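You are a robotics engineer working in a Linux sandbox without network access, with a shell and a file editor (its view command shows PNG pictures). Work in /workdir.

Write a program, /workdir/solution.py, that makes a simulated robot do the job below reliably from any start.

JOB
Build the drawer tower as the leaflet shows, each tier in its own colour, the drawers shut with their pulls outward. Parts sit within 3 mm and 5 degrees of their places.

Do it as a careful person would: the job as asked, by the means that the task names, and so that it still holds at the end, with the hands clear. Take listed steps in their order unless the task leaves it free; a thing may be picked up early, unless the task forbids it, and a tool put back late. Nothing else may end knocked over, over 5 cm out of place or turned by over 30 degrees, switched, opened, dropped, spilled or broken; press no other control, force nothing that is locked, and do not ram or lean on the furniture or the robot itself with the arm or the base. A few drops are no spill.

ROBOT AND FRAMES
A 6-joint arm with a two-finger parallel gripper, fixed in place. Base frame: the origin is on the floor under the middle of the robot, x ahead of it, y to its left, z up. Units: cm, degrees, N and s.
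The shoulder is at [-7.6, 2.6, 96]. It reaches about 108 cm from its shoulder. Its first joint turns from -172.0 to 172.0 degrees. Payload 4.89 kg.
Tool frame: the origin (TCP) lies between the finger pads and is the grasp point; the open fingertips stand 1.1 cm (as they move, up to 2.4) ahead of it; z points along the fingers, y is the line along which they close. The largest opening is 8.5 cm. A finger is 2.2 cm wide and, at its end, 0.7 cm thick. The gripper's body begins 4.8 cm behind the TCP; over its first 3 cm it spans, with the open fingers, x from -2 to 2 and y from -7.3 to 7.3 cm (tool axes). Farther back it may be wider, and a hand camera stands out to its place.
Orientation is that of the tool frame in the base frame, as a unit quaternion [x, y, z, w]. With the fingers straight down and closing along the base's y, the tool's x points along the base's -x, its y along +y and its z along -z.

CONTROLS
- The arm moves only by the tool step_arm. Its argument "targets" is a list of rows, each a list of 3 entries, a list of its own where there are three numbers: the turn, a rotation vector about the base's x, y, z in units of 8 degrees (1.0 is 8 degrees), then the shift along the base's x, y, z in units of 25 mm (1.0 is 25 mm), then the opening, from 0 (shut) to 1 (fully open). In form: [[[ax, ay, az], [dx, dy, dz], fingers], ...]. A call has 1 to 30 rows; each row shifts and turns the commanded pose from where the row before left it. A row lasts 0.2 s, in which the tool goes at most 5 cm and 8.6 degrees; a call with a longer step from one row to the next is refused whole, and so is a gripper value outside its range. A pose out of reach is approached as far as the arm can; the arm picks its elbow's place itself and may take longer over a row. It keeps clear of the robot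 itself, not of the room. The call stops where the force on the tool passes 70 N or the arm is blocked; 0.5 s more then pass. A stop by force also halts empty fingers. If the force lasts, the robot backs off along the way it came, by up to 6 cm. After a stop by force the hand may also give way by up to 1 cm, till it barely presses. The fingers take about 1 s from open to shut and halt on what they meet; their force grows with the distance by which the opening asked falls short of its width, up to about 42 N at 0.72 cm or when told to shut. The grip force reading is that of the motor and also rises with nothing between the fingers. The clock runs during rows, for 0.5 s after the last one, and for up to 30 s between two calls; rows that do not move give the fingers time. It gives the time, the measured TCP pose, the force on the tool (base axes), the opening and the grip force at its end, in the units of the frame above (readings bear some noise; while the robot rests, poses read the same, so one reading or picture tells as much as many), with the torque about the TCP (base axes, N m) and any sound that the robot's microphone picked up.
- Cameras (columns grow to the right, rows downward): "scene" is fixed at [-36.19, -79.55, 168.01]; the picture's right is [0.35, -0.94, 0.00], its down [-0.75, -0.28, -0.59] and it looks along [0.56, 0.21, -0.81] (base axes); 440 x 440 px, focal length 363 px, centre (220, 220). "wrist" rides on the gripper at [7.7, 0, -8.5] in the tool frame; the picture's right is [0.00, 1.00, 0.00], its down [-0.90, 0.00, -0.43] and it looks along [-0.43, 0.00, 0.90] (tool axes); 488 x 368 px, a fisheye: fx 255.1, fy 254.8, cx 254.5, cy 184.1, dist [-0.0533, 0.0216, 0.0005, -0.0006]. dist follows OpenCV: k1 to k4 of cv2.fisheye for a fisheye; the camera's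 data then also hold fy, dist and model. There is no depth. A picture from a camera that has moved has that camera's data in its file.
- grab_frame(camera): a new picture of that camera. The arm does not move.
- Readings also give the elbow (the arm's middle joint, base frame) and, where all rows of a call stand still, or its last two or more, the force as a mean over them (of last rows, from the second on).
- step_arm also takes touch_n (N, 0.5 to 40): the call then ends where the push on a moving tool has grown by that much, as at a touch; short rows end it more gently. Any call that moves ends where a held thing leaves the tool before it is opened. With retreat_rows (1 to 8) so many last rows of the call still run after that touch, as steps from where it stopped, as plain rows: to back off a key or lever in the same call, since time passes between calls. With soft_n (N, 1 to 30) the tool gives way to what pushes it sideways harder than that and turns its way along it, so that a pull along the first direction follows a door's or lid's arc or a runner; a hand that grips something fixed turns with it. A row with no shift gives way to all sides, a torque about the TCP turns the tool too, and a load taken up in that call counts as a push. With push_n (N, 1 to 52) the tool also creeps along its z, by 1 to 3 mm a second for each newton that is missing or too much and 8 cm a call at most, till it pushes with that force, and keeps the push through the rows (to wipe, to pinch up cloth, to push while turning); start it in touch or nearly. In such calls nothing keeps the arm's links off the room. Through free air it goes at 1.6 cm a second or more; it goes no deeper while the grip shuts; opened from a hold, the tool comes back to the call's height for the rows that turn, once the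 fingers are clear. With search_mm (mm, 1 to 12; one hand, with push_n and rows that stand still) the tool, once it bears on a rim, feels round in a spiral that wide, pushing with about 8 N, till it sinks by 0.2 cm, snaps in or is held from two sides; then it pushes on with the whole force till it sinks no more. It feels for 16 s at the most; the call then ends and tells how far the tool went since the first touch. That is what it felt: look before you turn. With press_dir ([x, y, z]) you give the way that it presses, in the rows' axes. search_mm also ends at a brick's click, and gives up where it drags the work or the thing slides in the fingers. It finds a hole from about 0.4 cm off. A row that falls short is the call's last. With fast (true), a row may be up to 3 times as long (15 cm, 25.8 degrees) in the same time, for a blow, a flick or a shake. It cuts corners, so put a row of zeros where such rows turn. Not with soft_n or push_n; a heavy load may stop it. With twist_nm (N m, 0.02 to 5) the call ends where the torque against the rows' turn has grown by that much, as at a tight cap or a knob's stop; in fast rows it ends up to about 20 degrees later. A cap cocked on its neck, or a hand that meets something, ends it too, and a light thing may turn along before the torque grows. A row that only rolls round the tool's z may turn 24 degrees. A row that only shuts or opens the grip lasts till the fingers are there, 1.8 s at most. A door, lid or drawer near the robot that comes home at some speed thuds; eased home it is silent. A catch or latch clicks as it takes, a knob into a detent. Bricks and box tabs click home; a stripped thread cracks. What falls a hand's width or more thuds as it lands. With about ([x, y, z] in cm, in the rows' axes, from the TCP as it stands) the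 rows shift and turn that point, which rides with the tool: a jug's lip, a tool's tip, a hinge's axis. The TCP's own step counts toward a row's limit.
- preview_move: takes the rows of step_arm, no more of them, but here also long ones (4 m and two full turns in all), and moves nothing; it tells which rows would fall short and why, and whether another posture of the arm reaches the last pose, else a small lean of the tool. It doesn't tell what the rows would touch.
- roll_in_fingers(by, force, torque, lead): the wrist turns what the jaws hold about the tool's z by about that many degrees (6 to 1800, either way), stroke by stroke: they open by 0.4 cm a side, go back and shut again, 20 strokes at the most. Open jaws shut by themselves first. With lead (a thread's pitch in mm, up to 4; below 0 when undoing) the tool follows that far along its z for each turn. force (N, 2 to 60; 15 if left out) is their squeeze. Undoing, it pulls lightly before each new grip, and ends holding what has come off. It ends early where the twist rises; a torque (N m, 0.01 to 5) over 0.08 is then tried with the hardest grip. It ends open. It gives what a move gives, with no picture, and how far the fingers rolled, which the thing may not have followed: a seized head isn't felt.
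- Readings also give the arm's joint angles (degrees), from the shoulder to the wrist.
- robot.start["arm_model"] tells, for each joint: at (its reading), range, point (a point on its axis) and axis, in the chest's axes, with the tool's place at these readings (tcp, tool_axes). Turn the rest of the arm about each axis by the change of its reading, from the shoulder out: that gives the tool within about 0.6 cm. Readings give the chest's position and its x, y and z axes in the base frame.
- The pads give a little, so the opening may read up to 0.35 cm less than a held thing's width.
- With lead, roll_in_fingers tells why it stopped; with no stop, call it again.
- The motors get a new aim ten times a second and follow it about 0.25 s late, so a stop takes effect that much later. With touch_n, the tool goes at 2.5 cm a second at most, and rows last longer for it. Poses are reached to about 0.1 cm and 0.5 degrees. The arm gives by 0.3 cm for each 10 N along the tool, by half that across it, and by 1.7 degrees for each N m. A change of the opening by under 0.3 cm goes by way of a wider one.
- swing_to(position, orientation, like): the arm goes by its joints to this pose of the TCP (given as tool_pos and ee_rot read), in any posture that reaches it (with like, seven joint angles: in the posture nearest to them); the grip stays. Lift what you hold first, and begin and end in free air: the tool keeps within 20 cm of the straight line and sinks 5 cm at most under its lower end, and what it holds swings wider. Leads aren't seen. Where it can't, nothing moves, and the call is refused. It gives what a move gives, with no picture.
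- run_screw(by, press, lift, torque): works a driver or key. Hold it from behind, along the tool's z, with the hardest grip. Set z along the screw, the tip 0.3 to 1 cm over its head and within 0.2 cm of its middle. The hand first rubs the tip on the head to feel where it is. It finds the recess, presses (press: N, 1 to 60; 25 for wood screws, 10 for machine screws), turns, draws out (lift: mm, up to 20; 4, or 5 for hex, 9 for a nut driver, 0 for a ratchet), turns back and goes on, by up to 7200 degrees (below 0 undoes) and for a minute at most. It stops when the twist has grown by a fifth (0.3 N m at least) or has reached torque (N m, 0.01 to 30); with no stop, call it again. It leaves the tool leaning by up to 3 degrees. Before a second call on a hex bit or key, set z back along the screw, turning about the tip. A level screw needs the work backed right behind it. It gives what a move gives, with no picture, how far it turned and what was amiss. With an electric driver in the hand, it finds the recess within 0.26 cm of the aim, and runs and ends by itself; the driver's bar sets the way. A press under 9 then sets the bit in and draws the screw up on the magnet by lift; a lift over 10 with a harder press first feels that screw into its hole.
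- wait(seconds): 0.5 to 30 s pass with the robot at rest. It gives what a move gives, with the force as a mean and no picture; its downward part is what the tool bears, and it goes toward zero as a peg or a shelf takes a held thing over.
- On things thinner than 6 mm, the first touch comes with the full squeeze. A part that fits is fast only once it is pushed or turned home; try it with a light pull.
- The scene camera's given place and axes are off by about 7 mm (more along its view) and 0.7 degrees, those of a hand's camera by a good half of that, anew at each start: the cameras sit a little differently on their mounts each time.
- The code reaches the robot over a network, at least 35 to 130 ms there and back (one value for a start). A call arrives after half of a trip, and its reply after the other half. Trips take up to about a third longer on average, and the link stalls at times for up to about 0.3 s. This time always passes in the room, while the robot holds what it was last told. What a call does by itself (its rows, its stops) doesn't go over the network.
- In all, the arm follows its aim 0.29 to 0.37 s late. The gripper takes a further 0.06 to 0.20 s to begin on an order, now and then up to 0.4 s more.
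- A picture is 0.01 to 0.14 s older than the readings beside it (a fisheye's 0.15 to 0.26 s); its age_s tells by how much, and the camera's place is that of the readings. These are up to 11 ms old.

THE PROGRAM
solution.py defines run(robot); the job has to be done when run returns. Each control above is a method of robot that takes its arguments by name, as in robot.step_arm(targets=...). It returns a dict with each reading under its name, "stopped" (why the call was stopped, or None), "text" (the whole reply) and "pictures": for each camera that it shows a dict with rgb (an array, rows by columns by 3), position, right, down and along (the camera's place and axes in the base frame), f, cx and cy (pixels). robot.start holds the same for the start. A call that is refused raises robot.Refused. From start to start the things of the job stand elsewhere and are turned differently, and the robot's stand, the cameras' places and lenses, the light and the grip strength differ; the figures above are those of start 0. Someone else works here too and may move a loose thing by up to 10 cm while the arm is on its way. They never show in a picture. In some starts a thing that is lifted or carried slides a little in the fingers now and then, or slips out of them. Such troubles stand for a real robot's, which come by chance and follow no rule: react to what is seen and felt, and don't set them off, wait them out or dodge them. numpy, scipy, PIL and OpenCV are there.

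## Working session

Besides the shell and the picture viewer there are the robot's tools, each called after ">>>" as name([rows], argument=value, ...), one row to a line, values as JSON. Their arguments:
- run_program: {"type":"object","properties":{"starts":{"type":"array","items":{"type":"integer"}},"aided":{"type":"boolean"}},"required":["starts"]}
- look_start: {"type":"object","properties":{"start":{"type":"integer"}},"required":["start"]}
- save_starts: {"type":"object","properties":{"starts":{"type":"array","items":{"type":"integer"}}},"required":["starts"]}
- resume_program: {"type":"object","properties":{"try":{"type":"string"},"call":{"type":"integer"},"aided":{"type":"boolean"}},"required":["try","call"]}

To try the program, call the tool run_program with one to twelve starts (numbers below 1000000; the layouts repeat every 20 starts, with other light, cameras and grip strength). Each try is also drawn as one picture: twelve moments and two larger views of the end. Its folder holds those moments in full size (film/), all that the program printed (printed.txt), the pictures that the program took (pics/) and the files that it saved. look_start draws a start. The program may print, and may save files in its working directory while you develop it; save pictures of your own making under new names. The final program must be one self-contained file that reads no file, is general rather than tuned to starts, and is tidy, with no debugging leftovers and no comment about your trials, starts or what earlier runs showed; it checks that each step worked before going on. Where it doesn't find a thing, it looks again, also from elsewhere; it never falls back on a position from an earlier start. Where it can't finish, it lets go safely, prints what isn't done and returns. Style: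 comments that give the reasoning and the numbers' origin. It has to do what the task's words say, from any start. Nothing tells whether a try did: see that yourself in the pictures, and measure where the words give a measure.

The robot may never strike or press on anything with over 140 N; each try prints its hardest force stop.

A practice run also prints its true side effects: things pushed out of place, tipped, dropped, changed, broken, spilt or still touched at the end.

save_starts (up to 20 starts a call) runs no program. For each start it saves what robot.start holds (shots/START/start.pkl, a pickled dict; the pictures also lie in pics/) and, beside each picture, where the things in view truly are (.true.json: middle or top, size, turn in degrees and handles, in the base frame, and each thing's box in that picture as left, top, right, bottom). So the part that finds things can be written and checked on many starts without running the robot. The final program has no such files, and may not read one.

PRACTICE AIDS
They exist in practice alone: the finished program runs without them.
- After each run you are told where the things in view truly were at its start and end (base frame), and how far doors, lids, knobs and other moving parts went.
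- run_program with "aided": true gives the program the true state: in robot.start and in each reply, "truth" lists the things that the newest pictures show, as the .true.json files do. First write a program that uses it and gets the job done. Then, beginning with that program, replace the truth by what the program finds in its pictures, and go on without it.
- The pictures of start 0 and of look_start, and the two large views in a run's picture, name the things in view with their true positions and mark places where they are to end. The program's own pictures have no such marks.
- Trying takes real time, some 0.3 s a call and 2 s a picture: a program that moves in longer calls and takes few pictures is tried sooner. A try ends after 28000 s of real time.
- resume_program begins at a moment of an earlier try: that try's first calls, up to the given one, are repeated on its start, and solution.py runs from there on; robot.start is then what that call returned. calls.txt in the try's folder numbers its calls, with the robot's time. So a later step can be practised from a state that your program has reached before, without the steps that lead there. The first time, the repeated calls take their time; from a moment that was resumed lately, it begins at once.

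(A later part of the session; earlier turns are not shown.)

```bash
cd /workdir && cat src/10_geometry.py src/20_shapes.py src/55_paths.py src/60_arm.py
```

```text
import collections
import copy
import functools
import itertools

import cv2
import numpy as np
from scipy.spatial import cKDTree
from scipy.spatial.transform import Rotation


class Trouble(Exception):
    """A step did not work out; the text says what was seen or felt."""


# ---------------------------------------------------------------------------
# Poses are 4 x 4 matrices, lengths are in cm and angles in degrees.
# ---------------------------------------------------------------------------

def shift(x=0.0, y=0.0, z=0.0):
    T = np.eye(4)
    T[:3, 3] = x, y, z
    return T


def turn(x=0.0, y=0.0, z=0.0):
    """The pose that turns by this rotation vector."""
    T = np.eye(4)
    T[:3, :3] = cv2.Rodrigues(np.radians([x, y, z]))[0]
    return T


def inverse(T):
    return np.linalg.inv(T)


def carry(T, points):
    return np.asarray(points) @ T[:3, :3].T + T[:3, 3]


def carry_balls(T, balls):
    return np.c_[carry(T, balls[:, :3]), balls[:, 3]]


def twist(six):
    return shift(*six[:3]) @ turn(*six[3:])


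def untwist(T):
    return np.r_[T[:3, 3], Rotation.from_matrix(T[:3, :3]).as_rotvec(degrees=True)]


def between(A, B):
    """Shift and turn, both in the base's axes, that lead from pose A to pose B."""
    return np.r_[B[:3, 3] - A[:3, 3], untwist(B @ inverse(A))[3:]]


def nudged(A, step):
    return shift(*(A[:3, 3] + step[:3])) @ turn(*step[3:]) @ shift(*-A[:3, 3]) @ A


def blend(A, B, share):
    return nudged(A, between(A, B) * share)


def yaw_of(T):
    return np.degrees(np.arctan2(T[1, 0], T[0, 0]))


def tilt_of(T):
    return np.degrees(np.arccos(np.clip(T[2, 2], -1, 1)))


def wrap(angle):
    return (angle + 180) % 360 - 180


def length(v):
    return float(np.linalg.norm(v))


def pointing(heading, lean=0.0):
    """Tool pointing down, its camera looking toward `heading`; the fingers lean that way too."""
    return turn(z=heading) @ turn(y=180 - lean)


def ray_blocked(eye, points, boxes):
    """For each point: does one of the boxes (n x 2 x 3: low, high corner) hide it from the eye?"""
    rays = points - eye
    rays[np.abs(rays) < 1e-9] = 1e-9
    near, far = np.zeros((len(points), len(boxes))), np.ones((len(points), len(boxes)))
    for a in range(3):
        t0, t1 = ((boxes[:, side, a] - eye[a]) / rays[:, a, None] for side in (0, 1))
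        near, far = np.maximum(near, np.minimum(t0, t1)), np.minimum(far, np.maximum(t0, t1))
    return (near < far).any(1)


def box_distance(points, boxes):
    """Distance of each point from the nearest box, negative inside it."""
    over = np.abs(points[:, None] - boxes.mean(1)) - (boxes[:, 1] - boxes[:, 0]) / 2
    return (np.linalg.norm(np.maximum(over, 0), axis=2) + np.minimum(over.max(2), 0)).min(1)


def balls_in(boxes, largest):
    """Balls (x, y, z, radius) that line the boxes, for collision checks."""
    out = []
    for low, high in boxes:
        radius = min(largest, (high - low).min() / 2)
        counts = np.ceil((high - low - 2 * radius) / (1.5 * largest) - 1e-6).astype(int) + 1
        index = np.indices(counts).reshape(3, -1).T
        index = index[((index == 0) | (index == counts - 1)).any(1)]
        centres = low + radius + index / np.maximum(counts - 1, 1) * (high - low - 2 * radius)
        out.append(np.c_[centres, np.full(len(centres), radius)])
    return np.vstack(out)


def mirrored(boxes, axis):
    """The boxes (x0, x1, y0, y1, z0, z1) and their mirror images along an axis."""
    out = []
    for box in boxes:
        image = list(box)
        image[2 * axis:2 * axis + 2] = -box[2 * axis + 1], -box[2 * axis]
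        out += [tuple(box), tuple(image)]
    return out


# ---------------------------------------------------------------------------
# The kit. Sizes were measured by fitting these models to close pictures from
# many sides. Each part's x runs across the tower, y to its back and z up.
# ---------------------------------------------------------------------------

class Shape:
    """A solid made of boxes, less `cut`, plus `extra`, with points along its edges.

    With `taper`, its foot is narrower than its top by that share.
    """

    SPACING = 0.3

    def __init__(self, solid, cut=(), extra=(), taper=0.0):
        spans = np.array([*solid, *cut, *extra], float).reshape(-1, 3, 2)
        self.grid = [np.unique(spans[:, a].round(3)) for a in range(3)]
        cells = np.stack(np.meshgrid(*[(g[1:] + g[:-1]) / 2 for g in self.grid], indexing="ij"), -1)
        self.filled = np.zeros(cells.shape[:3], bool)
        for i, span in enumerate(spans):
            inside = ((cells > span[:, 0]) & (cells < span[:, 1])).all(-1)
            self.filled[inside] = not len(solid) <= i < len(solid) + len(cut)
        self.boxes = self._merge_cells()
        self.low, self.high = self.boxes[:, 0].min(0), self.boxes[:, 1].max(0)
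        self.outline = np.array([[self.low, self.high]])
        self.middle, self.radius = (self.low + self.high) / 2, length(self.high - self.low) / 2
        self.corners = np.array(list(itertools.product(*zip(self.low, self.high))))
        self.balls = balls_in(self.outline, 0.7)
        self._trace_edges()
        self.probes = self.points + 0.012 * self.outward    # just outside the boxes, to tell which points are hidden
        self.points[:, :2] *= 1 - taper * (1 - self.points[:, 2:] / self.high[2])
        self._spot_faces()

    def _merge_cells(self):
        left, boxes = self.filled.copy(), []
        while left.any():
            low = np.argwhere(left)[0]
            high = low + 1
            for a in range(3):
                step = np.eye(3, dtype=int)[a]
                while high[a] < left.shape[a] and self.filled[tuple(map(slice, low, high + step))].all():
                    high = high + step
            left[tuple(map(slice, low, high))] = False
            boxes.append([[self.grid[a][end[a]] for a in range(3)] for end in (low, high)])
        return np.array(boxes)

    def _trace_edges(self):
        """A grid line is an outer edge where one of its four cells is filled, an inner one with three."""
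        rows, padded = [], np.pad(self.filled, 1)
        for a in range(3):
            b, c = (a + 1) % 3, (a + 2) % 3
            cells = padded.transpose(a, b, c)[1:-1]
            for j, k in itertools.product(range(len(self.grid[b])), range(len(self.grid[c]))):
                first = 0
                for four, run in itertools.groupby(map(tuple, cells[:, j:j + 2, k:k + 2].reshape(-1, 4))):
                    last = first + len(list(run))
                    begin, end = self.grid[a][first] + 0.1, self.grid[a][last] - 0.1   # corners are blurred
                    first = last
                    if sum(four) not in (1, 3) or end - begin < 0.07:
                        continue
                    outer = sum(four) == 1
                    odd = four.index(outer)
                    point, outward = np.zeros(3), np.zeros(3)
                    point[[b, c]] = self.grid[b][j], self.grid[c][k]
                    outward[[b, c]] = (np.array([odd // 2, odd % 2]) * 2 - 1) * (-1 if outer else 1)
                    count = max(1, int((end - begin) / self.SPACING))
                    for i in range(count):
                        point[a] = begin + (i + 0.5) / count * (end - begin)
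                        rows.append([*point, *np.eye(3)[a], *outward, outer, a * 10000 + j * 100 + k])
        rows = np.array(rows)
        self.points, self.along, self.outward = rows[:, :3], rows[:, 3:6], rows[:, 6:9]
        self.outer = rows[:, 9] > 0
        _, self.line, counts = np.unique(rows[:, 10], return_inverse=True, return_counts=True)
        self.rarity = counts[self.line] ** -0.7     # short edges tell parts apart; long ones are everywhere

    def _spot_faces(self):
        """Points just off the surface, to read the part's colour at."""
        spots = []
        for low, high in self.boxes:
            counts = np.maximum(1, ((high - low) / 1.2).astype(int))
            for a, side in itertools.product(range(3), (0, 1)):
                axes = [low[i] + (np.arange(counts[i]) + 0.5) / counts[i] * (high - low)[i] for i in range(3)]
                axes[a] = [high[a] + 0.02 if side else low[a] - 0.02]
                spots += itertools.product(*axes)
        spots = np.array(spots)
        self.spots = spots[box_distance(spots, self.boxes) > 0.01]


TABLE = 75.0        # height of the table's top
TRAY = 0.5          # the floor of the kit's trays lies this much higher
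PLATE = 0.8         # thickness of base, decks and top
FEET = 0.2          # under the base
WALL = 4.6          # clear height of a tier
TIER = PLATE + WALL
ROUNDED = 0.03      # edges are rounded, so they appear this much lower
FACE = PLATE - ROUNDED
SIDE_X = 6.55       # middle of the side panels' slots
GROOVE_X = 2.0      # middle of the wide drawer's grooves


def slots(*middles):
    return mirrored(mirrored([(6.25, 6.85, y - 0.65, y + 0.65, -1, 1) for y in middles], 0), 1)


def drawer(half, extra=()):
    """Origin under the middle of the box; the pull points to -y."""
    return Shape([(-half, half, -4.65, 4.65, 0, 4.2 - ROUNDED), (-1.27, 1.27, -5.97, -4.65, 2.28, 2.67)],
                 [(0.24 - half, half - 0.24, -4.42, 4.42, 0.28, 5)], extra)


FLOOR = (-7.15, 7.15, -5, 5, 0, FACE)
BACK = (-6.02, 6.02, 4.63, 5, FACE, 5.3 - ROUNDED)
RIBS = mirrored(mirrored([(x - 0.1, x + 0.1, 4.0, 4.42, 0.28, 3.35)
                          for x in (GROOVE_X - 0.32, GROOVE_X + 0.32)], 0), 1)
SHAPES = {
    "base": Shape([FLOOR, BACK], slots(1.4)),
    "deck": Shape([FLOOR, BACK, (-0.05, 0.05, -4.3, 4.63, FACE, 1.1)], slots(1.4, 3.6)),
    "top": Shape([FLOOR, (-5.82, 5.82, -4.61, 4.61, FACE, 2.4 - ROUNDED)],
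                 slots(3.6) + [(-5.5, 0.69, -4.3, 4.3, FACE, 3), (1.03, 5.5, -4.3, -0.46, FACE, 3),
                               (1.03, 5.5, -0.12, 4.3, FACE, 3)]),
    # A side's origin lies under its body, between the lower tabs. The tabs are chamfered, so they look slimmer.
    "side": Shape([(-0.435, 0.435, -4.95, 4.95, 0, WALL - ROUNDED)]
                  + mirrored([(-0.18, 0.18, 3.02, 4.06, WALL - ROUNDED, WALL + 0.68), (-0.2, 0.2, 0.85, 1.95, -0.7, 0)], 1)),
    "divider": Shape([(-0.14, 0.14, -4.3, 4.3, 0, 3.68)]),
    "wide drawer": drawer(5.94, RIBS),
    "small drawer": drawer(2.86),
    # The cup's upright corners are well rounded, so they are cut back.
    "cup": Shape([(-2.12, 2.12, -2.12, 2.12, 0, 6.2 - ROUNDED)],
                 [(-1.89, 1.89, -1.89, 1.89, 0.25, 7)] + mirrored(mirrored([(2, 3, 2, 3, -1, 7)], 0), 1), taper=0.08),
    # An A3 sheet, with 1.5 cm to spare all round for the scene camera's error.
    "leaflet": Shape([(-22.5, 22.5, -1.5, 3, 0, 31.2)]),
}

# What the kit holds, in the order in which it is looked for: large and plain to see first.
KIT = [("base", "pink", 1), ("deck", "blue", 1), ("deck", "white", 1), ("top", "blue", 1),
       ("wide drawer", "pink", 1), ("small drawer", "blue", 2), ("small drawer", "white", 2),
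       ("cup", "pink", 1), ("side", "blue", 2), ("side", "white", 2), ("side", "pink", 2),
       ("divider", "yellow", 2)]

RACKED = {"side": 3.6, "divider": 3.0}      # these cannot stand by themselves and come in racks, so far apart

# Turns about z that leave a part looking and fitting the same.
ALIKE = {"side": (0, 180), "divider": (0, 180), "cup": (0, 90, 180, 270)}


class Part:
    def __init__(self, kind, colour, pose):
        self.kind, self.colour, self.shape, self.pose = kind, colour, SHAPES[kind], pose
        self.facing = 0.0       # how much speaks for this end being the front
        self.place = None       # in the tower's frame, once it is built in

    def __str__(self):
        return f"{self.colour} {self.kind}"

    @property
    def middle(self):
        return carry(self.pose, self.shape.middle)

    def at(self, pose):
        return Part(self.kind, self.colour, pose)


# ---------------------------------------------------------------------------
# Keeping clear.
# ---------------------------------------------------------------------------

def clearance(balls, parts, enough=3.0):
    """The least distance of the balls from the parts, told exactly only below `enough`."""
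    least = enough
    low, high = (balls[:, :3] - balls[:, 3:]).min(0), (balls[:, :3] + balls[:, 3:]).max(0)
    for part in parts:
        corners = carry(part.pose, part.shape.corners)
        if max((corners.min(0) - high).max(), (low - corners.max(0)).max()) > least:
            continue
        local = carry(inverse(part.pose), balls[:, :3])
        near = box_distance(local, part.shape.outline) - balls[:, 3] < least
        if near.any():
            least = min(least, (box_distance(local[near], part.shape.boxes) - balls[near, 3]).min())
    return least


class Paths:
    """Plans the hand's ways among the things that are known to stand on the table."""

    SHELF = 133.0       # a wall shelf with a lamp hangs over the table's back, from 133.5 up ...
    SHELF_FROM = 70.0   # ... and from 71 cm off the robot's hub on
    CRUISE = TABLE + 7.5    # clear of any loose part, wherever it may have been put

    def __init__(self, kinematics):
        self.kinematics = kinematics

    def room(self, tool, gap, things, load=None, joints=None, enough=3.0):
        """How far the arm, the hand and its load (balls in the tool frame) stay from everything."""
        joints = self.kinematics.joints(tool) if joints is None else joints
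        if joints is None:
            return -np.inf
        links = self.kinematics.link_balls(joints)
        outward = np.linalg.norm(links[:, :2] - self.kinematics.hub[:2], axis=1)
        shelf = (np.maximum(self.SHELF_FROM - outward, self.SHELF - links[:, 2]) - links[:, 3]).min()
        hand = carry_balls(tool, hand_balls(round(gap, 1)))
        least = min(enough, shelf, (hand[:, 2] - hand[:, 3]).min() - TABLE, (links[:, 2] - links[:, 3]).min() - TABLE - 6)
        least = clearance(hand, things, clearance(links, things, least))
        return least if load is None else clearance(carry_balls(tool, load), things, least)

    def lowest(self, tool, gap, load):
        balls = carry_balls(tool, np.vstack([hand_balls(round(gap, 1)), np.zeros((0, 4)) if load is None else load]))
        return (balls[:, 2] - balls[:, 3]).min()

    def through(self, corners):
        """Straight legs from corner to corner, with a pose every 1.5 cm."""
        return [[blend(a, b, share) for share in np.linspace(0, 1, int(length(between(a, b)[:3]) / 1.5) + 2)[1:]]
                for a, b in zip(corners, corners[1:]) if length(between(a, b)) > 0.01]

    def legs(self, begin, joints, end, gap, things, load=None):
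        """Up, across by the joints, and down: the lowest such way that is clear. None if there is none.

        Far out the arm is stretched or under the shelf, so there it also draws back as it rises.
        """
        def clear(poses, margin):
            return all(self.room(pose, gap, things, load, enough=margin) >= margin for pose in poses)

        def exits(pose, known=None):
            margin = min(0.5, self.room(pose, gap, things, load, known) - 0.1)
            inward = -turn(z=self.kinematics.polar(pose[:3, 3])[1])[:3, 0]
            for rise, back in itertools.product((0, 2, 4, 7, 10, 14, 19, -9), (0, 8, 18)):
                top = shift(*(inward * back + [0, 0, rise])) @ pose
                q = known if known is not None and rise + back == 0 else self.kinematics.joints(top)
                if q is not None and self.lowest(top, gap, load) >= self.CRUISE and self.room(top, gap, things, load, q, 1.0) >= 1.0:
                    lifted = shift(z=max(0, self.CRUISE - self.lowest(pose, gap, load))) @ pose
                    for corners in ([pose, lifted, top], [pose, top]) if back else ([pose, top],):
                        if clear(sum(self.through(corners), []), margin):
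                            yield abs(rise) + 1.5 * back, corners, q
                            break

        if self.room(end, gap, things, load) < 0.2:
            return None
        pairs = sorted(itertools.product(exits(begin, joints), list(exits(end))), key=lambda p: p[0][0] + p[1][0])
        for (_, up, first), (_, down, last) in pairs:
            # At arm's length, a degree of the first joints is about 1.5 cm; the last one moves little.
            count = int((np.abs(last - first) * [1, 1, 1, 0.4, 0.4, 0.25]).max() / 1.2) + 2
            shares = np.linspace(0, 1, count + 1)[1:]
            path = [first + (last - first) * share for share in shares]
            # The arm lags and sways in mid-way, so it gets more room there.
            margins = np.minimum(2.0, 0.9 + 0.4 * count * np.minimum(shares, 1 - shares))
            order = np.argsort(np.arange(count) % 5, kind="stable")
            if all(self.room(self.kinematics.tool(path[i]), gap, things, load, path[i], margins[i]) >= margins[i]
                   for i in order):
                return [*self.through(up), [self.kinematics.tool(q) for q in path], *self.through(down[::-1])]
        return None

    def route(self, begin, joints, end, gap, things, load=None):
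        """The legs of the direct way or else of one by the robot's side, where there is height to pass the tower."""
        legs = self.legs(begin, joints, end, gap, things, load)
        if legs or self.room(end, gap, things, load) < 0.2:
            return legs

        def inward(pose):
            bearing = self.kinematics.polar(pose[:3, 3])[1]
            return [shift(*self.kinematics.spot(radius, bearing + aside, height)) @ pointing(bearing)
                    for aside, radius, height in itertools.product((0, 10), (48, 56), (104, 97, 91))]

        first = next(filter(None, (self.legs(begin, joints, via, gap, things, load) for via in inward(begin))), None)
        via = next((via for via in inward(end) if self.legs(via, None, end, gap, things, load)), None)
        across = first and via is not None and self.legs(first[-1][-1], None, via, gap, things, load)
        return across and first + across + self.legs(via, None, end, gap, things, load) or None


# ---------------------------------------------------------------------------
# Moving the arm.
# ---------------------------------------------------------------------------

class Arm:
    """Keeps the commanded pose (the rows are relative to it) and the last readings."""

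    def __init__(self, robot):
        self.robot, self.kinematics, self.mount = robot, Kinematics(robot.start), np.eye(4)
        self.opening, self.offset = min(WIDEST, robot.start["finger_gap"]), np.zeros(3)
        self.holding = 0.0      # the width of what the fingers hold
        self.read(robot.start)
        self.aim = self.pose

    def read(self, reply):
        self.reply, self.gap = reply, reply["finger_gap"]
        self.stopped = reply["stopped"] or ("is out of reach" if "out of reach" in reply["text"] else None)
        self.pose = shift(*(reply["tool_pos"] + self.offset))
        self.pose[:3, :3] = Rotation.from_quat(reply["ee_rot"]).as_matrix()
        self.joints = np.delete(reply["joint angles"], 2)
        self.force = np.array(reply.get("mean force") or reply["force"])
        if self.stopped:
            self.aim = self.pose
        log("  SOUND", reply["sound"]) if reply.get("sound") else None
        if self.holding and (self.gap < self.holding / 2 or "left the tool" in (self.stopped or "")):
            self.holding = 0.0
            log("  LOST", self.pose[:3, 3], self.gap, self.stopped)
            raise Trouble("a part slipped out of the fingers")

    def follow(self, poses, rest=0, **options):
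        """One row to each pose, then `rest` rows standing still. False if the touch asked for ended them."""
        poses = [*poses, *[poses[-1] if poses else self.aim] * rest]
        for first in range(0, len(poses), 30):
            rows = []
            for pose in poses[first:first + 30]:
                step, self.aim = between(self.aim, pose), pose
                rows.append([list(step[3:] / 8), list(step[:3] / 2.5), self.opening / WIDEST])
            self.read(self.robot.step_arm(targets=rows, **options))
            if self.stopped and "as much as was asked" not in self.stopped:
                raise Trouble(f"the arm {self.stopped}")
            if self.stopped:
                return False
        return True

    def line(self, goal, stride=3.0, rest=0, **options):
        """Straight to the goal, `stride` cm a row at most."""
        step = between(self.aim, goal)
        count = max(1, int(np.ceil(max(length(step[:3]) / stride, length(step[3:]) / 7))))
        return self.follow([blend(self.aim, goal, (i + 1) / count) for i in range(count)], rest, **options)

    def along(self, legs, rest=0):
        """Follow legs of closely spaced poses, speeding up and slowing down gently on each."""
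        rows = [self.aim]
        for leg in legs:
            path = [rows[-1], *leg]
            steps = np.array([between(a, b) for a, b in zip(path, path[1:])])
            cost = np.maximum(np.linalg.norm(steps[:, :3], axis=1) / 4.2, np.linalg.norm(steps[:, 3:], axis=1) / 7.5)
            marks = np.r_[0, np.cumsum(cost + 1e-9)]
            pace = np.r_[0.3, 0.7, np.ones(max(0, int(np.ceil(marks[-1] - 2)))), 0.7, 0.3]
            index = np.interp(np.cumsum(pace) / pace.sum() * marks[-1], marks, range(len(path)))
            low = np.minimum(index.astype(int), len(path) - 2)
            rows += [blend(path[i], path[i + 1], at - i) for i, at in zip(low, index)]
        return self.follow(rows[1:], rest)

    def settle(self, goal, within=0.05, upright=0.25):
        """The joints stick and slip by about 1 mm, so correct by the readings until the tool is there."""
        for _ in range(6):
            error = between(self.pose, goal)
            if length(error[:2]) < within and abs(error[2]) < upright and length(error[3:]) < 0.3:
                return
            self.line(nudged(self.aim, 0.8 * error), rest=1)

    def set_fingers(self, gap):
        self.opening, self.holding = float(np.clip(gap, 0, WIDEST)), 0.0
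        self.follow([], 1)

    def look(self):
        picture = self.robot.grab_frame(camera="wrist")["pictures"]["wrist"]
        return View(picture, self.mount, self.pose, self.gap)

    def agree_with_camera(self, views):
        """The tool's readings are some 0.4 mm off the camera's; views with different headings tell how."""
        slopes = np.vstack([np.c_[view.tool[:2, :3], np.eye(2)] for view in views])
        gaps = np.concatenate([view.given[:2, 3] - view.tool[:2, 3] for view in views])
        self.offset[:2] = np.linalg.lstsq(slopes, gaps, rcond=None)[0][3:].clip(-0.15, 0.15)

    def overview(self):
        return View(self.robot.grab_frame(camera="scene")["pictures"]["scene"], np.eye(4))

    def unfold(self, bearing):
        """From wherever the arm starts, bring it into the posture of Kinematics, high over the table's near edge."""
        goal = self.kinematics.joints(shift(*self.kinematics.spot(50, bearing, 106)) @ pointing(bearing))
        if self.joints[1] < -45:
            self.swing_over()
        self.along([[self.kinematics.tool(q) for q in np.linspace(self.joints, goal, 40)[1:]]], rest=1)

    def swing_over(self):
        """Bent over backward, the arm lies beside the robot's mast, which stands at (-8.5, -18).

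        With the first joint at 10 degrees the mast is 15 cm off the arm's free side. There the upper arm
        rises with the hand hanging down. Short swings keep to that way.
        """
        corners = [self.joints, (10, *self.joints[1:5], 0), (10, -30, 80, 50, 90, 0), (10, 0, 95, 95, 90, 0)]
        for begin, end in zip(corners, corners[1:]):
            for q in np.linspace(begin, end, int(np.abs(np.subtract(end, begin))[:3].max() / 45) + 2)[1:]:
                pose = self.kinematics.tool(q)
                self.read(self.robot.swing_to(position=list(pose[:3, 3]), like=list(np.insert(q, 2, 0)),
                                              orientation=list(Rotation.from_matrix(pose[:3, :3]).as_quat())))
                self.aim = self.pose
                log("swing", q, self.joints, self.stopped, self.reply["time"])
                if np.abs(self.joints - q).max() > 20:
                    raise Trouble("the arm did not swing over")
```

```bash
cd /workdir && cat src/65_grips.py src/75_planner.py src/90_run.py src/05_log.py dev/hook.py build.sh res.sh
```

```text
# ---------------------------------------------------------------------------
# Where the parts belong, and where they can be held.
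# ---------------------------------------------------------------------------

def floor_of(tier):
    """Height above the table of the surface on which tier 0, 1, 2 or the top's load (3) stands."""
    return FEET + tier * TIER + PLATE


DRAWER_Y = -0.15    # shut, as the leaflet's view from above shows it: 1 mm short of the back wall
SMALL_X = 3.1       # midway between the deck's middle rib and a side

WIDE_PLACE = shift(0, DRAWER_Y, floor_of(0))

# The leaflet's steps 1 to 11: kind, colour and place in the tower's frame.
STEPS = [
    ("base", "pink", shift(z=FEET)),
    *[("side", "pink", shift(x, 0, floor_of(0))) for x in (-SIDE_X, SIDE_X)],
    ("wide drawer", "pink", WIDE_PLACE),
    *[("divider", "yellow", shift(x, DRAWER_Y, floor_of(0) + 0.28)) for x in (-GROOVE_X, GROOVE_X)],
    ("deck", "white", shift(z=FEET + TIER)),
    *[("side", "white", shift(x, 0, floor_of(1))) for x in (-SIDE_X, SIDE_X)],
    ("deck", "blue", shift(z=FEET + 2 * TIER)),
    *[("side", "blue", shift(x, 0, floor_of(2))) for x in (-SIDE_X, SIDE_X)],
    ("top", "blue", shift(z=FEET + 3 * TIER)),
    *[("small drawer", colour, shift(x, DRAWER_Y, floor_of(tier)))
      for tier, colour in ((1, "white"), (2, "blue")) for x in (-SMALL_X, SMALL_X)],
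    ("cup", "pink", shift(3.265, 2.09, floor_of(3))),
]

# For each kind: the lowest point that the fingertips may reach (x, y, z), the axis along which the
# fingers close, the width between them, and a cost for being off balance.
BACK_WALL = [(x, 4.815, 1.9, "y", 0.37, abs(x) / 2) for x in (0, -3, 3)]
HOLDS = {
    "base": BACK_WALL,
    "deck": BACK_WALL,
    "top": [(0.86, 1.25, 0.9, "x", 0.34, 0), (0.86, -1.85, 0.9, "x", 0.34, 0.3), (2.9, -0.29, 0.9, "y", 0.34, 0.8),
            (-1.3, 4.455, 0.9, "y", 0.31, 2), (-1.3, -4.455, 0.9, "y", 0.31, 2)],
    "side": [(0, y, 1.8, "x", 0.87, abs(y) / 2) for y in (0, -2.5, 2.5)],
    "divider": [(0, y, 2.25, "x", 0.3, abs(y)) for y in (0, -2, 2)],
    "wide drawer": [(0, -4.54, 2.87, "y", 0.25, 0), (-3.9, -4.54, 2.0, "y", 0.25, 2), (3.9, -4.54, 2.0, "y", 0.25, 2),
                    (0, 4.54, 2.0, "y", 0.25, 0), (-5.84, 0, 2.0, "x", 0.25, 1), (5.84, 0, 2.0, "x", 0.25, 1)],
    "small drawer": [(0, y, 1.3, "x", 5.8, abs(y) / 6) for y in (0, -3.2, 3.2)]
                    + [(0, 4.54, 2.0, "y", 0.25, 2), (0, -4.54, 2.87, "y", 0.25, 2.5),
                       (-2.755, 0, 2.0, "x", 0.25, 1.5), (2.755, 0, 2.0, "x", 0.25, 1.5)],
    "cup": [(0, 0, 3.2, axis, 4.2, 0) for axis in "xy"],
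}

PEEP = 5.0      # gap through which the camera sees a part between the fingers
BALANCED = 4.1  # a drawer that stands out less than this has its weight on the deck
HEADROOM = 7.0  # the hand rises so far to come clear of a side
LET_GO = 1.0    # how much wider than a part the fingers open to leave it
# How far a part must rise to be out of its rack, and how far it sinks into its place in the tower.
LIFT = {"side": 6.5, "divider": 4.5, "base": 3, "deck": 3, "top": 3, "wide drawer": 3, "small drawer": 3, "cup": 3}
LEAD_IN = {"side": 0.7, "divider": 3.87, "deck": 0.7, "top": 0.7, "wide drawer": 4.6, "cup": 1.6}


class Grip:
    """The tool's pose in a part's frame, with the fingers' gap when holding and when passing it.

    The hand leans only about the line along which the fingers close. Where that does not reach a far side,
    the fingers come askew by `tip` and so tip the side, as far as its tabs' play in the rack allows.
    """

    def __init__(self, hold, heading, lean, tip):
        x, y, z, _, self.width, cost = hold
        self.cost = cost + abs(lean) / 10 + abs(tip) / 2
        self.open = min(WIDEST, self.width + 1.6 + abs(tip) / 8)
        corner = 1.1 * abs(np.sin(np.radians(lean)))       # a leaning fingertip's corner dips
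        # The tips move ahead as they close, so the shut fingers decide.
        self.tool = shift(x, y, z + corner) @ pointing(heading, lean) @ shift(z=-tip_ahead(self.width))
        self.taking = turn(y=tip) @ self.tool


@functools.cache
def grips_for(kind):
    """All grips, best first."""
    tips = range(-12, 13, 4) if kind == "side" else [0]
    return sorted((Grip(hold, (90 if hold[3] == "x" else 0) + side, lean, tip)
                   for hold in HOLDS[kind] for side in (0, 180) for lean in range(-50, 51, 10) for tip in tips),
                  key=lambda grip: grip.cost)


# ---------------------------------------------------------------------------
# Choosing grips and places.
# ---------------------------------------------------------------------------

class Planner(Surveyor):
    def free_line(self, pose, way, gap, things, margin=0.15):
        """Is there room for the hand at the pose and on the straight way from it?"""
        return all(self.paths.room(shift(*way * share) @ pose, gap, things, enough=margin) >= margin
                   for share in np.linspace(0, 1, int(length(way) / 1.2) + 2))

    def hover_over(self, part, grip):
        """The pose from which the part is looked at last: the fingertips are 3.5 cm above it."""
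        grasp = part.pose @ grip.taking
        top = carry(part.pose, part.shape.corners)[:, 2].max()
        return shift(z=top + 3.5 - carry(grasp, [0, 0, tip_ahead(grip.width)])[2]) @ grasp

    def can_take(self, part, grip, things):
        grasp = part.pose @ grip.taking
        if self.kinematics.joints(grasp) is None:
            return False
        hover = self.hover_over(part, grip)
        return (self.paths.room(hover, max(grip.open, PEEP), things) > 1.0
                and self.free_line(grasp, hover[:3, 3] - grasp[:3, 3], grip.open, things, margin=0.3)
                and self.paths.room(grasp, grip.open, [part]) > 0.1)

    def can_lower(self, part, grip, goal, things):
        return self.free_line(goal @ grip.tool, np.array([0, 0, HEADROOM]), grip.width + LET_GO, things)

    def left_out(self, grip, goal, things):
        """How far a drawer must still stand out when the hand lets go; None if it would tip out then."""
        for out in (2.8, 3.3, 3.8):
            if self.free_line(goal @ shift(y=-out) @ grip.tool, -8 * goal[:3, 1], grip.width + LET_GO, things, 0.3):
                return out
        return None

    def can_build(self, part, grip, goal, things):
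        if part.kind == "small drawer":     # held across its front end, with the camera looking at the tower
            return (grip.width > 5 and grip.tool[1, 0] < 0 and grip.tool[1, 3] < -2
                    and self.left_out(grip, goal, things) is not None)
        return self.can_lower(part, grip, goal, things)

    def way_round(self, part, grip, goal, can_put, things):
        """The goal, or one alike, at which the part can be put with this grip; None if there is none."""
        ways = [way for way in (goal @ turn(z=yaw) for yaw in ALIKE.get(part.kind, [0]))
                if self.kinematics.joints(way @ grip.tool) is not None and can_put(part, grip, way, things)]
        # The wrist nearest to its middle has the camera on the robot's side.
        return min(ways, key=lambda way: abs(self.kinematics.joints(way @ grip.tool)[5]), default=None)

    def plan(self, parts, goal, can_put, but=(), also=()):
        """The best of the parts, a grip that serves both to take it and to put it at the goal, and that goal."""
        options = [(grip.cost + 1.5 * self.failed.count(grip) + self.kinematics.polar(part.middle)[0] / 100, part, grip)
                   for part in parts for grip in grips_for(part.kind)]
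        for _, part, grip in sorted(options, key=lambda option: option[0]):
            if self.kinematics.joints(part.pose @ grip.taking) is not None:
                things = [*self.things(part, *but), *also]
                way = self.way_round(part, grip, goal, can_put, things)
                if way is not None and self.can_take(part, grip, things):
                    return part, grip, way
        return None

    def open_places(self, part, cost_of, widest=180, farthest=86):
        """Poses in which the part would stand on a bare surface, clear of everything, cheapest first.

        They face the robot to within `widest` degrees. About 63 cm off the hub, the arm has most choice.
        """
        others = self.things(part)
        depth = bare_spots(self.survey, self.kinematics.spot(65, self.ahead, 0), 50, self.surveyed, [*self.vacated, part])
        radius, bearing, askew = (axis.ravel() for axis in np.meshgrid(
            np.arange(48, farthest, 1.5), self.ahead + np.arange(-42, 42, 1.2), np.arange(-widest, widest + 1, 15)))
        low, high = part.shape.low, part.shape.high
        outline = (np.linspace(low[0], high[0], 8)[:, None] + 1j * np.linspace(low[1], high[1], 6)).ravel()
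        middles = complex(*self.kinematics.hub[:2]) + radius * np.exp(1j * np.radians(bearing))
        yaws = bearing - 90 + askew
        points = middles[:, None] + outline * np.exp(1j * np.radians(yaws))[:, None]
        margin = depth(np.dstack([points.real, points.imag])).min(1)
        costs = (cost_of(np.c_[middles.real, middles.imag]) + np.abs(radius - 63) / 4 + np.abs(askew) / 12
                 - 1.5 * np.minimum(margin, 3))
        left = margin > 0.4
        while left.any():
            best = np.where(left, costs, np.inf).argmin()
            pose = shift(middles[best].real, middles[best].imag, TABLE) @ turn(z=yaws[best])
            balls = carry_balls(pose, part.shape.balls)
            left[best] = False
            if clearance(balls, others) > 1.5 and clearance(balls, [self.leaflet], 10) >= 10:
                log("place", left.sum(), round(costs[best], 1), radius[best], round(bearing[best]), askew[best], round(margin[best], 1))
                yield shift(z=TABLE - underside(part.at(pose))) @ pose
                left &= (np.abs(middles - middles[best]) > 2.5) | (np.abs(askew - askew[best]) > 15)

    @property
    def workplace(self):
        """Where the tower stands, or else would best stand."""
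        return self.tower[:2, 3] if self.built else self.kinematics.spot(63, self.ahead, 0)[:2]

    def resting_places(self, part):
        """Places to stand a part aside: where it or its like stood, or in the open but not near the tower."""
        former = [old.pose for old in self.vacated[::-1] if old.kind == part.kind and tilt_of(old.pose) < 3
                  and (in_rack(old) or part.kind not in RACKED) and not any(clash(old, thing, 0) for thing in self.things(part))]
        if part.kind in RACKED:
            return iter(former)

        def cost_of(spots):
            apart = np.minimum(25, np.linalg.norm(spots - self.workplace, axis=1))
            return np.linalg.norm(spots - part.middle[:2], axis=1) / 12 - apart / 2
        return itertools.chain(former[:1], itertools.islice(self.open_places(part, cost_of), 60))

    def tower_sites(self, base):
        """Places for the base: facing the robot, near where it lies and far from the parts that come last."""
        late = np.array([part.middle[:2] for part in self.loose if part.kind in ("small drawer", "cup")]).reshape(-1, 2)
        sides = sorted((part for part in self.loose if (part.kind, part.colour) == STEPS[1][:2]),
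                       key=lambda part: self.kinematics.polar(part.middle))

        def cost_of(spots):
            return (np.maximum(0, 22 - np.linalg.norm(spots[:, None] - late, axis=2)).sum(1) / 4
                    + np.maximum(0, np.linalg.norm(spots - base.middle[:2], axis=1) - 15) / 2)

        # Beyond 82 cm the arm could not lower the upper deck.
        sites = list(itertools.islice(self.open_places(base, cost_of, 30, 80), 40))
        # The first sides stand at the rack's far end, where few grips reach. Those grips must serve here too.
        yield from (site for site in sites if all(
            self.plan([side], site @ shift(z=-FEET) @ place, self.can_build, [base, *sides[:i]], [base.at(site)])
            for i, side in enumerate(sides) for _, _, place in STEPS[1:3]))
        yield from sites


def run(robot):
    builder = Builder(robot)
    try:
        builder.build()
        print("The tower is built and its drawers are shut.")
    except Trouble as trouble:
        undone = [f"{colour} {kind}" for kind, colour, _ in STEPS[len(builder.built):]]
        print(f"Stopped: {trouble}. Not done: {', '.join(undone) or 'shutting the drawers'}.")
    try:
        builder.withdraw()
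    except (Trouble, robot.Refused) as trouble:
        print(f"The hand could not be taken away: {trouble}.")
def log(*a):
    print(*a, file=open("log.txt", "a"))




import pickle, os, time as _time
np.set_printoptions(precision=2,suppress=True,linewidth=170)
_look=Builder.look; _n=[0]
def _l(self):
    v=_look(self); _n[0]+=1
    pickle.dump((v.lens,v.tool,self.arm.gap,self.arm.mount.copy(),[(p.kind,p.colour,p.pose) for p in self.things()+([self.held] if self.held else [])],self.robot.__dict__.get('truth'),self.held is not None and (self.grip.width,self.grip.tool)),open('v%03d.pk'%_n[0],'wb')); v.id=_n[0]
    return v
Builder.look=_l
class Counted:
    def __init__(s,r,n=0): s.r=r; s.n=n; s.start=r.start; s.Refused=r.Refused
    def __getattr__(s,k):
        f=getattr(s.r,k)
        def g(**a):
            s.n+=1; r=f(**a)
            if k=='grab_frame': s.truth=r.get('truth')
            return r
        return g
class _P(pickle.Pickler):
    def persistent_id(s,o):
        if isinstance(o,Counted): return 'robot'
        if isinstance(o,Shape): return [k for k,v in SHAPES.items() if v is o][0]
        if isinstance(o,type) and o.__name__ in globals() and globals()[o.__name__] is o: return 'class '+o.__name__
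        if isinstance(o,np.ndarray) and o.dtype==np.float32 and o.ndim==3: return 'image'
def save_state(b,name):
    _P(open(name,'wb')).dump((b,_n[0],b.robot.n))
def load_state(name,robot):
    r=Counted(robot)
    class U(pickle.Unpickler):
        def persistent_load(s,k):
            return r if k=='robot' else None if k=='image' else globals()[k[6:]] if k.startswith('class ') else SHAPES[k]
    b,_n[0],r.n=U(open(name,'rb')).load()
    for v in b.survey: v.image=View(v.lens,v.mount).image
    b.failed=[]
    b.__dict__.pop('views',None); b.__dict__.setdefault('sweeps',1); b.__dict__.setdefault('slid',False); b.__dict__.setdefault('grip',None); b.__dict__.setdefault('failed',[]); b.__dict__.setdefault('as_taken',b.in_hand)
    return b
def note(b,name): save_state(b,name)
RESUME=None
_run=run
def run(robot):
    global Builder
    if RESUME:
        b=load_state(RESUME,robot); real=Builder
        def once(r):
            global Builder
            Builder=real
            if os.path.basename(RESUME)[0]=='t':
                try: b.recover()
                except Trouble as t: print('recover:',t); log('TROUBLE in recover',t)
            return b
        Builder=once; _run(b.robot)
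    else: _run(Counted(robot))
#!/bin/sh
# ./build.sh [dev files]: practice builds append development hooks
cd /workdir && cat src/*.py "$@" > solution.py && python -m py_compile solution.py
#!/bin/sh
# ./res.sh RUN_startN STATE(s05|t050) [dev file]: build for resuming; prints the call number
cd /workdir; d=runs/$1
sed "s#^RESUME=None#RESUME='/workdir/$d/$2.st'#" dev/hook.py > /tmp/r.py; ./build.sh /tmp/r.py $3
python - <<X
exec(open('/workdir/dev/off.py').read()); print('$d call',state('$d/$2.st').robot.n)
X
```

```bash
cd /workdir && cat src/70_surveyor.py
```

```text
# ---------------------------------------------------------------------------
# Getting about and keeping track of the parts.
# ---------------------------------------------------------------------------

class Surveyor:
    def __init__(self, robot):
        self.robot, self.arm = robot, Arm(robot)
        self.kinematics, self.paths = self.arm.kinematics, Paths(self.arm.kinematics)
        self.leaflet, self.loose, self.built = None, [], []
        self.held = self.grip = self.held_view = None
        self.in_hand = self.as_taken = None     # the held part's pose in the tool frame, now and at first
        self.usual = 1.0        # how well its edges showed when it was taken
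        self.slid = False       # the held part has moved in the fingers
        self.vacated = []       # where parts stood before
        self.failed = []        # the grips that have come to nothing in the present step
        self.survey, self.surveyed, self.sweeps = [], [], 0

    def things(self, *but):
        return [part for part in [self.leaflet, *self.loose, *self.built] if part is not None and part not in but]

    @property
    def tower(self):
        return self.built[0].pose @ shift(z=-FEET)

    @property
    def ahead(self):
        """The bearing of the leaflet; the kit is laid out to both sides of it."""
        return self.kinematics.polar(self.leaflet.middle)[1]

    def load(self):
        return None if self.held is None else carry_balls(self.in_hand, self.held.shape.balls)

    def way_to(self, goal):
        return self.paths.route(self.arm.pose, self.arm.joints, goal, self.arm.gap, self.things(), self.load())

    def go(self, goal, legs=None):
        arm = self.arm
        legs = legs or self.way_to(goal)
        if legs is None:
            raise Trouble("there is no clear way for the arm")
        if length(between(arm.aim, arm.pose)[:3]) > 0.6:
            arm.aim = arm.pose
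        # Down among the parts, one may stand where it is not known, so the last stretch is felt for.
        guarded = len(legs) > 1 and self.paths.lowest(goal, arm.gap, self.load()) < self.paths.CRUISE
        arm.along(legs[:-1] if guarded else legs, rest=0 if guarded else 2)
        if guarded and not arm.line(goal, 0.5, rest=1, touch_n=8):
            raise Trouble("the hand met something on its way")

    def look(self):
        if self.held is not None:
            self.held.pose = self.arm.pose @ self.in_hand
        return self.arm.look()

    def look_at(self, spot, distance, turns, lean=0):
        """A picture of the spot, from the first of these headings (from straight out) that can be had."""
        bearing = self.kinematics.polar(spot)[1]
        for more, heading in itertools.product((0, 15, -15, 30, -30, 45), turns):
            # The picture is clear of the fingers round a ray that is 11 degrees off the tool's z.
            camera = shift(*spot) @ pointing(bearing + heading, lean + more) @ turn(y=-11) @ shift(z=-distance)
            goal = camera @ turn(y=11) @ shift(-7.7, 0, 8.5)
            if self.paths.room(goal, self.arm.gap if self.held else WIDEST, self.things(), self.load()) > 1.5:
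                legs = self.way_to(goal)
                if legs:
                    self.go(goal, legs)
                    if not self.held and self.arm.opening < WIDEST:
                        self.arm.set_fingers(WIDEST)
                    return [self.look()]
        return []

    def face_tower(self, height, aside=0):
        """A picture of the tower's front at this height."""
        spot = carry(self.tower, [0, -3, height])
        heading, distance = wrap(yaw_of(self.tower) + 90 - self.kinematics.polar(spot)[1]), 31 if self.held else 26
        # Between the robot and a near tower there may only be room to look from the side.
        views = (self.look_at(spot, distance, (heading + aside) * np.array([1, 0.5, 0]), 30)
                 or self.look_at(spot, distance + 4, heading + np.array([25, -25, 50, -50]) * (np.sign(aside) or 1), 30))
        if not views:
            raise Trouble("the tower's front cannot be looked at")
        return views

    # --- Finding ---

    def sweep(self):
        """Pictures along two arcs round the hub, each time from other places."""
        views, stagger = [], (0, 7, -5)[self.sweeps % 3]
        self.sweeps += 1
        for radius, height, lean, bearings in ((52, 103, 0, (30, 8, -14, -36)), (74, 97, 12, (-36, -14, 8, 30))):
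            for bearing in np.add(bearings, self.ahead + stagger):
                # The first joint may not get that far, and the tower may stand in the way.
                for up, less in itertools.product((0, 6), (0, 4, 8, 12)):
                    goal = shift(*self.kinematics.spot(radius, bearing + less, height + up)) @ pointing(bearing, lean)
                    legs = self.way_to(goal) if self.paths.room(goal, WIDEST, self.things(), self.load()) > 2 else None
                    if legs:
                        self.go(goal, legs)
                        views.append(self.look())
                        break
        if len(views) < 3:
            raise Trouble("the table cannot be looked over")
        return views

    def whole_chart(self, views, cell):
        return Chart(views, [self.kinematics.spot(r, self.ahead + b, 0) for r in (35, 110) for b in range(-55, 50, 5)], 2, cell)

    def missing(self, kind, colour, count):
        return count - sum((part.kind, part.colour) == (kind, colour) for part in [*self.things(), self.held] if part)

    def lacking(self):
        return [(kind, colour) for kind, colour, count in KIT if self.missing(kind, colour, count)]

    def rack_slots(self, kind):
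        """The slots in which such parts stand or stood, and the next ones."""
        known = [part.pose for part in self.loose + self.vacated if part.kind == kind and in_rack(part)]
        slots = []
        for step, pose in itertools.product((0, 1, -1, 2, -2), known):
            slot = pose @ shift(step * RACKED[kind])
            if all(length((slot - other)[:3, 3]) > 1.5 for other in slots):
                slots.append(slot)
        return slots

    def find_missing(self, chart, kit=KIT):
        for kind, colour, count in kit:
            while self.missing(kind, colour, count):
                # Racked parts hide each other and look like a tray's rim, so the first one found gives the rack.
                poses = (kind in RACKED and self.rack_slots(kind)) or likely_places(kind, colour, chart)
                found = confirm(kind, colour, 1 if kind in RACKED else self.missing(kind, colour, count),
                                poses, chart.views, self.things())
                self.loose += found
                if not found or kind not in RACKED:
                    break

    def calibrate_camera(self, views):
        """Seeing the same parts from all sides shows how the camera really sits on the hand."""
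        target = min(self.loose, key=lambda part: abs(self.kinematics.polar(part.middle)[0] - 60))
        close = [view for distance, heading, lean in ((22, 0, 15), (27, -110, 0), (20, -60, -10), (20, 60, -10), (27, 110, 0))
                 for view in self.look_at(target.middle, distance, [heading, 0.7 * heading], lean)]
        for _ in range(3):
            for view in close:
                align(view, self.loose)
            calibrate(self.loose, views + close, (4, 3, 2), 2)
        # The camera's height shows least well. But most of these parts lie on a tray, which ties it down.
        rise = TABLE + TRAY - np.median([underside(part) for part in self.loose if part.kind != "base"])
        self.arm.mount[:3, 3] += rise * views[0].given[2, :3]
        for part in self.loose:
            part.pose = levelled(part.at(shift(z=rise) @ part.pose))
        calibrate(self.loose, views + close, (4, 3, 2, 2), 1e-3)
        # With the camera well placed, these views score 0.8 and more.
        if len(close) < 3 or min(support(self.loose, [view], []) for view in close) < 0.7:
            raise Trouble("the hand camera's pictures do not agree with each other")
        self.arm.agree_with_camera(views + close)
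        log("mount", untwist(self.arm.mount), rise, self.arm.offset)
        return close

    def review(self, views):
        """Forget the loose parts that these fresh views should show but do not; returns them."""
        gone = []
        for part in self.loose:
            showing = [view for view in views if shown(part, view, self.things(part)) > 0.6
                       and length(part.middle - view.camera[:3, 3]) < 40]
            if showing and not self.refit(part, nearest_views(part, showing, 2)):
                gone.append(part)
        self.loose = [part for part in self.loose if part not in gone]
        self.vacated += gone
        return gone

    def look_around(self, spot):
        """Take stock anew near this spot; a part may have been moved by up to 10 cm."""
        spot = np.r_[spot[:2], TABLE + 2]
        views = [view for turns in ([-50, -25], [0], [50, 25]) for view in self.look_at(spot, 31, turns)]
        self.review(views)
        self.find_missing(Chart(views, spot, 22, 0.3))
        log("around", spot, len(views), "lacking", self.lacking())
        return views

    def search(self):
        """Look for the missing parts: along the racks from near by, then over the whole table."""
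        for kind in RACKED:
            slots = self.rack_slots(kind)
            if slots and any(lacked == kind for lacked, _ in self.lacking()):
                self.look_around(max((slot[:3, 3] for slot in slots[:6]), key=self.kinematics.polar))
        if self.lacking():
            views = self.sweep()
            self.review(views)
            self.find_missing(self.whole_chart(views, 0.35))
        log("search: lacking", self.lacking())

    def find_leaflet(self):
        """If the arm hides the leaflet from the scene camera, it turns aside."""
        hub, begin = shift(*self.kinematics.hub), self.arm.pose
        for angle in (0, 30, -15):
            if angle:
                self.arm.line(hub @ turn(z=angle) @ inverse(hub) @ begin, rest=2)
            self.leaflet = find_leaflet([self.arm.overview()], self.kinematics.hub)
            if self.leaflet:
                return
        raise Trouble("the leaflet was not found")

    def take_stock(self):
        if self.leaflet is None:
            self.find_leaflet()
        if not self.sweeps:
            self.arm.unfold(self.ahead + 20)
        views, self.loose = self.sweep(), []
        for _ in range(2):      # the first parts found already show most of the camera's error
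            if set(self.lacking()) & {entry[:2] for entry in KIT[:5]}:
                self.find_missing(self.whole_chart(views, 0.5), KIT[:5])
                calibrate(self.loose, views, (6, 5, 4, 3, 2), 2)
        if len(self.loose) < 3:
            raise Trouble("too few of the large parts were found to check the camera by")
        close = self.calibrate_camera(views)
        for part in self.review(close):
            close += self.look_around(part.middle)
        self.survey = views + close
        self.find_missing(self.whole_chart(self.survey, 0.35))
        self.search()
        self.surveyed = [part.at(part.pose) for part in self.things()]

    # --- Measuring ---

    def refit(self, part, views, enough=BORNE_OUT):
        """Measure a resting part anew. False if it is no longer there."""
        others = self.things(part)
        trial = settled(part, views, others)
        trial.facing = part.facing
        face_about(trial, views, others)
        score = judge(trial, views, others)
        log("  refit", views[-1].id, part, round(score, 2), round(trial.facing, 1), between(part.pose, trial.pose))
        if score > enough:
            part.pose, part.facing = trial.pose, trial.facing
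        return score > enough

    def measure_held(self, resting=False):
        """Take a picture and see how the part lies in the fingers; returns the picture."""
        view, part, tool, others = self.look(), self.held, self.arm.pose, self.things()
        pads = tool @ shift(z=tip_ahead(self.grip.width) - 1)
        if part.kind in RACKED:
            part.pose = tool @ self.as_taken
            self.slid = track_edgewise(part, view, grip_frame(part, pads))
        elif resting:       # not lifted yet, so it is still level
            fit([part], [view], others, grip_frame(part, pads), (0.15, 0.1, 0.05, 0.3, 0.15, 0.5), (0.3, 0.15, 0, 0, 0, 0), (3, 2, 2))
            log("  taken", view.id, part, untwist(inverse(self.in_hand) @ inverse(tool) @ part.pose))
        else:
            track_held(part, view, others, grip_frame(part, pads), self.usual)
        score = support([part], [view], others)
        if score < 0.3:
            raise Trouble(f"the {part} is not seen in the fingers")
        self.in_hand, self.held_view, self.usual = inverse(tool) @ part.pose, view, score if resting else self.usual
        return view

    def measure_built(self, parts, riders, views):
        """Fit built parts as one; the riders, which include them, are moved along."""
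        held = [self.held] if self.held else []
        move(riders, np.eye(4), untwist(nudge_of(riders, views, self.things(*riders) + held)))
        others = self.things(*parts) + held
        trials = steady_fit(parts, views, others)
        score = support(trials, views, others)
        log("  track", views[0].id, parts[0], round(score, 2), untwist(inverse(parts[0].pose) @ trials[0].pose)[[0, 1, 5]])
        if score < 0.45:
            raise Trouble(f"the {parts[0]} is not seen where it was built")
        move(riders, np.eye(4), untwist(trials[0].pose @ inverse(parts[0].pose)))

    def tier_at(self, place):
        """The plates and sides round this place. Only they count, as each joint has a little play."""
        floor = self.tower[2, 3] + FEET + (place[2, 3] - 0.5) // TIER * TIER
        return [part for part in self.built
                if part.kind in ("base", "deck", "top", "side") and -0.3 < part.pose[2, 3] - floor < TIER + 0.3]

    def datum(self, kind, place, views=None):
        """The tower's frame as the parts show it on which this one is seated."""
        if views:
            self.measure_built(self.tier_at(place), self.built, views)
        if kind != "divider":
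            return self.tower
        inside = [part for part in self.built if part.kind in ("wide drawer", "divider")]
        if views:
            self.measure_built(inside, inside, views)
        return inside[0].pose @ inverse(WIDE_PLACE)
```

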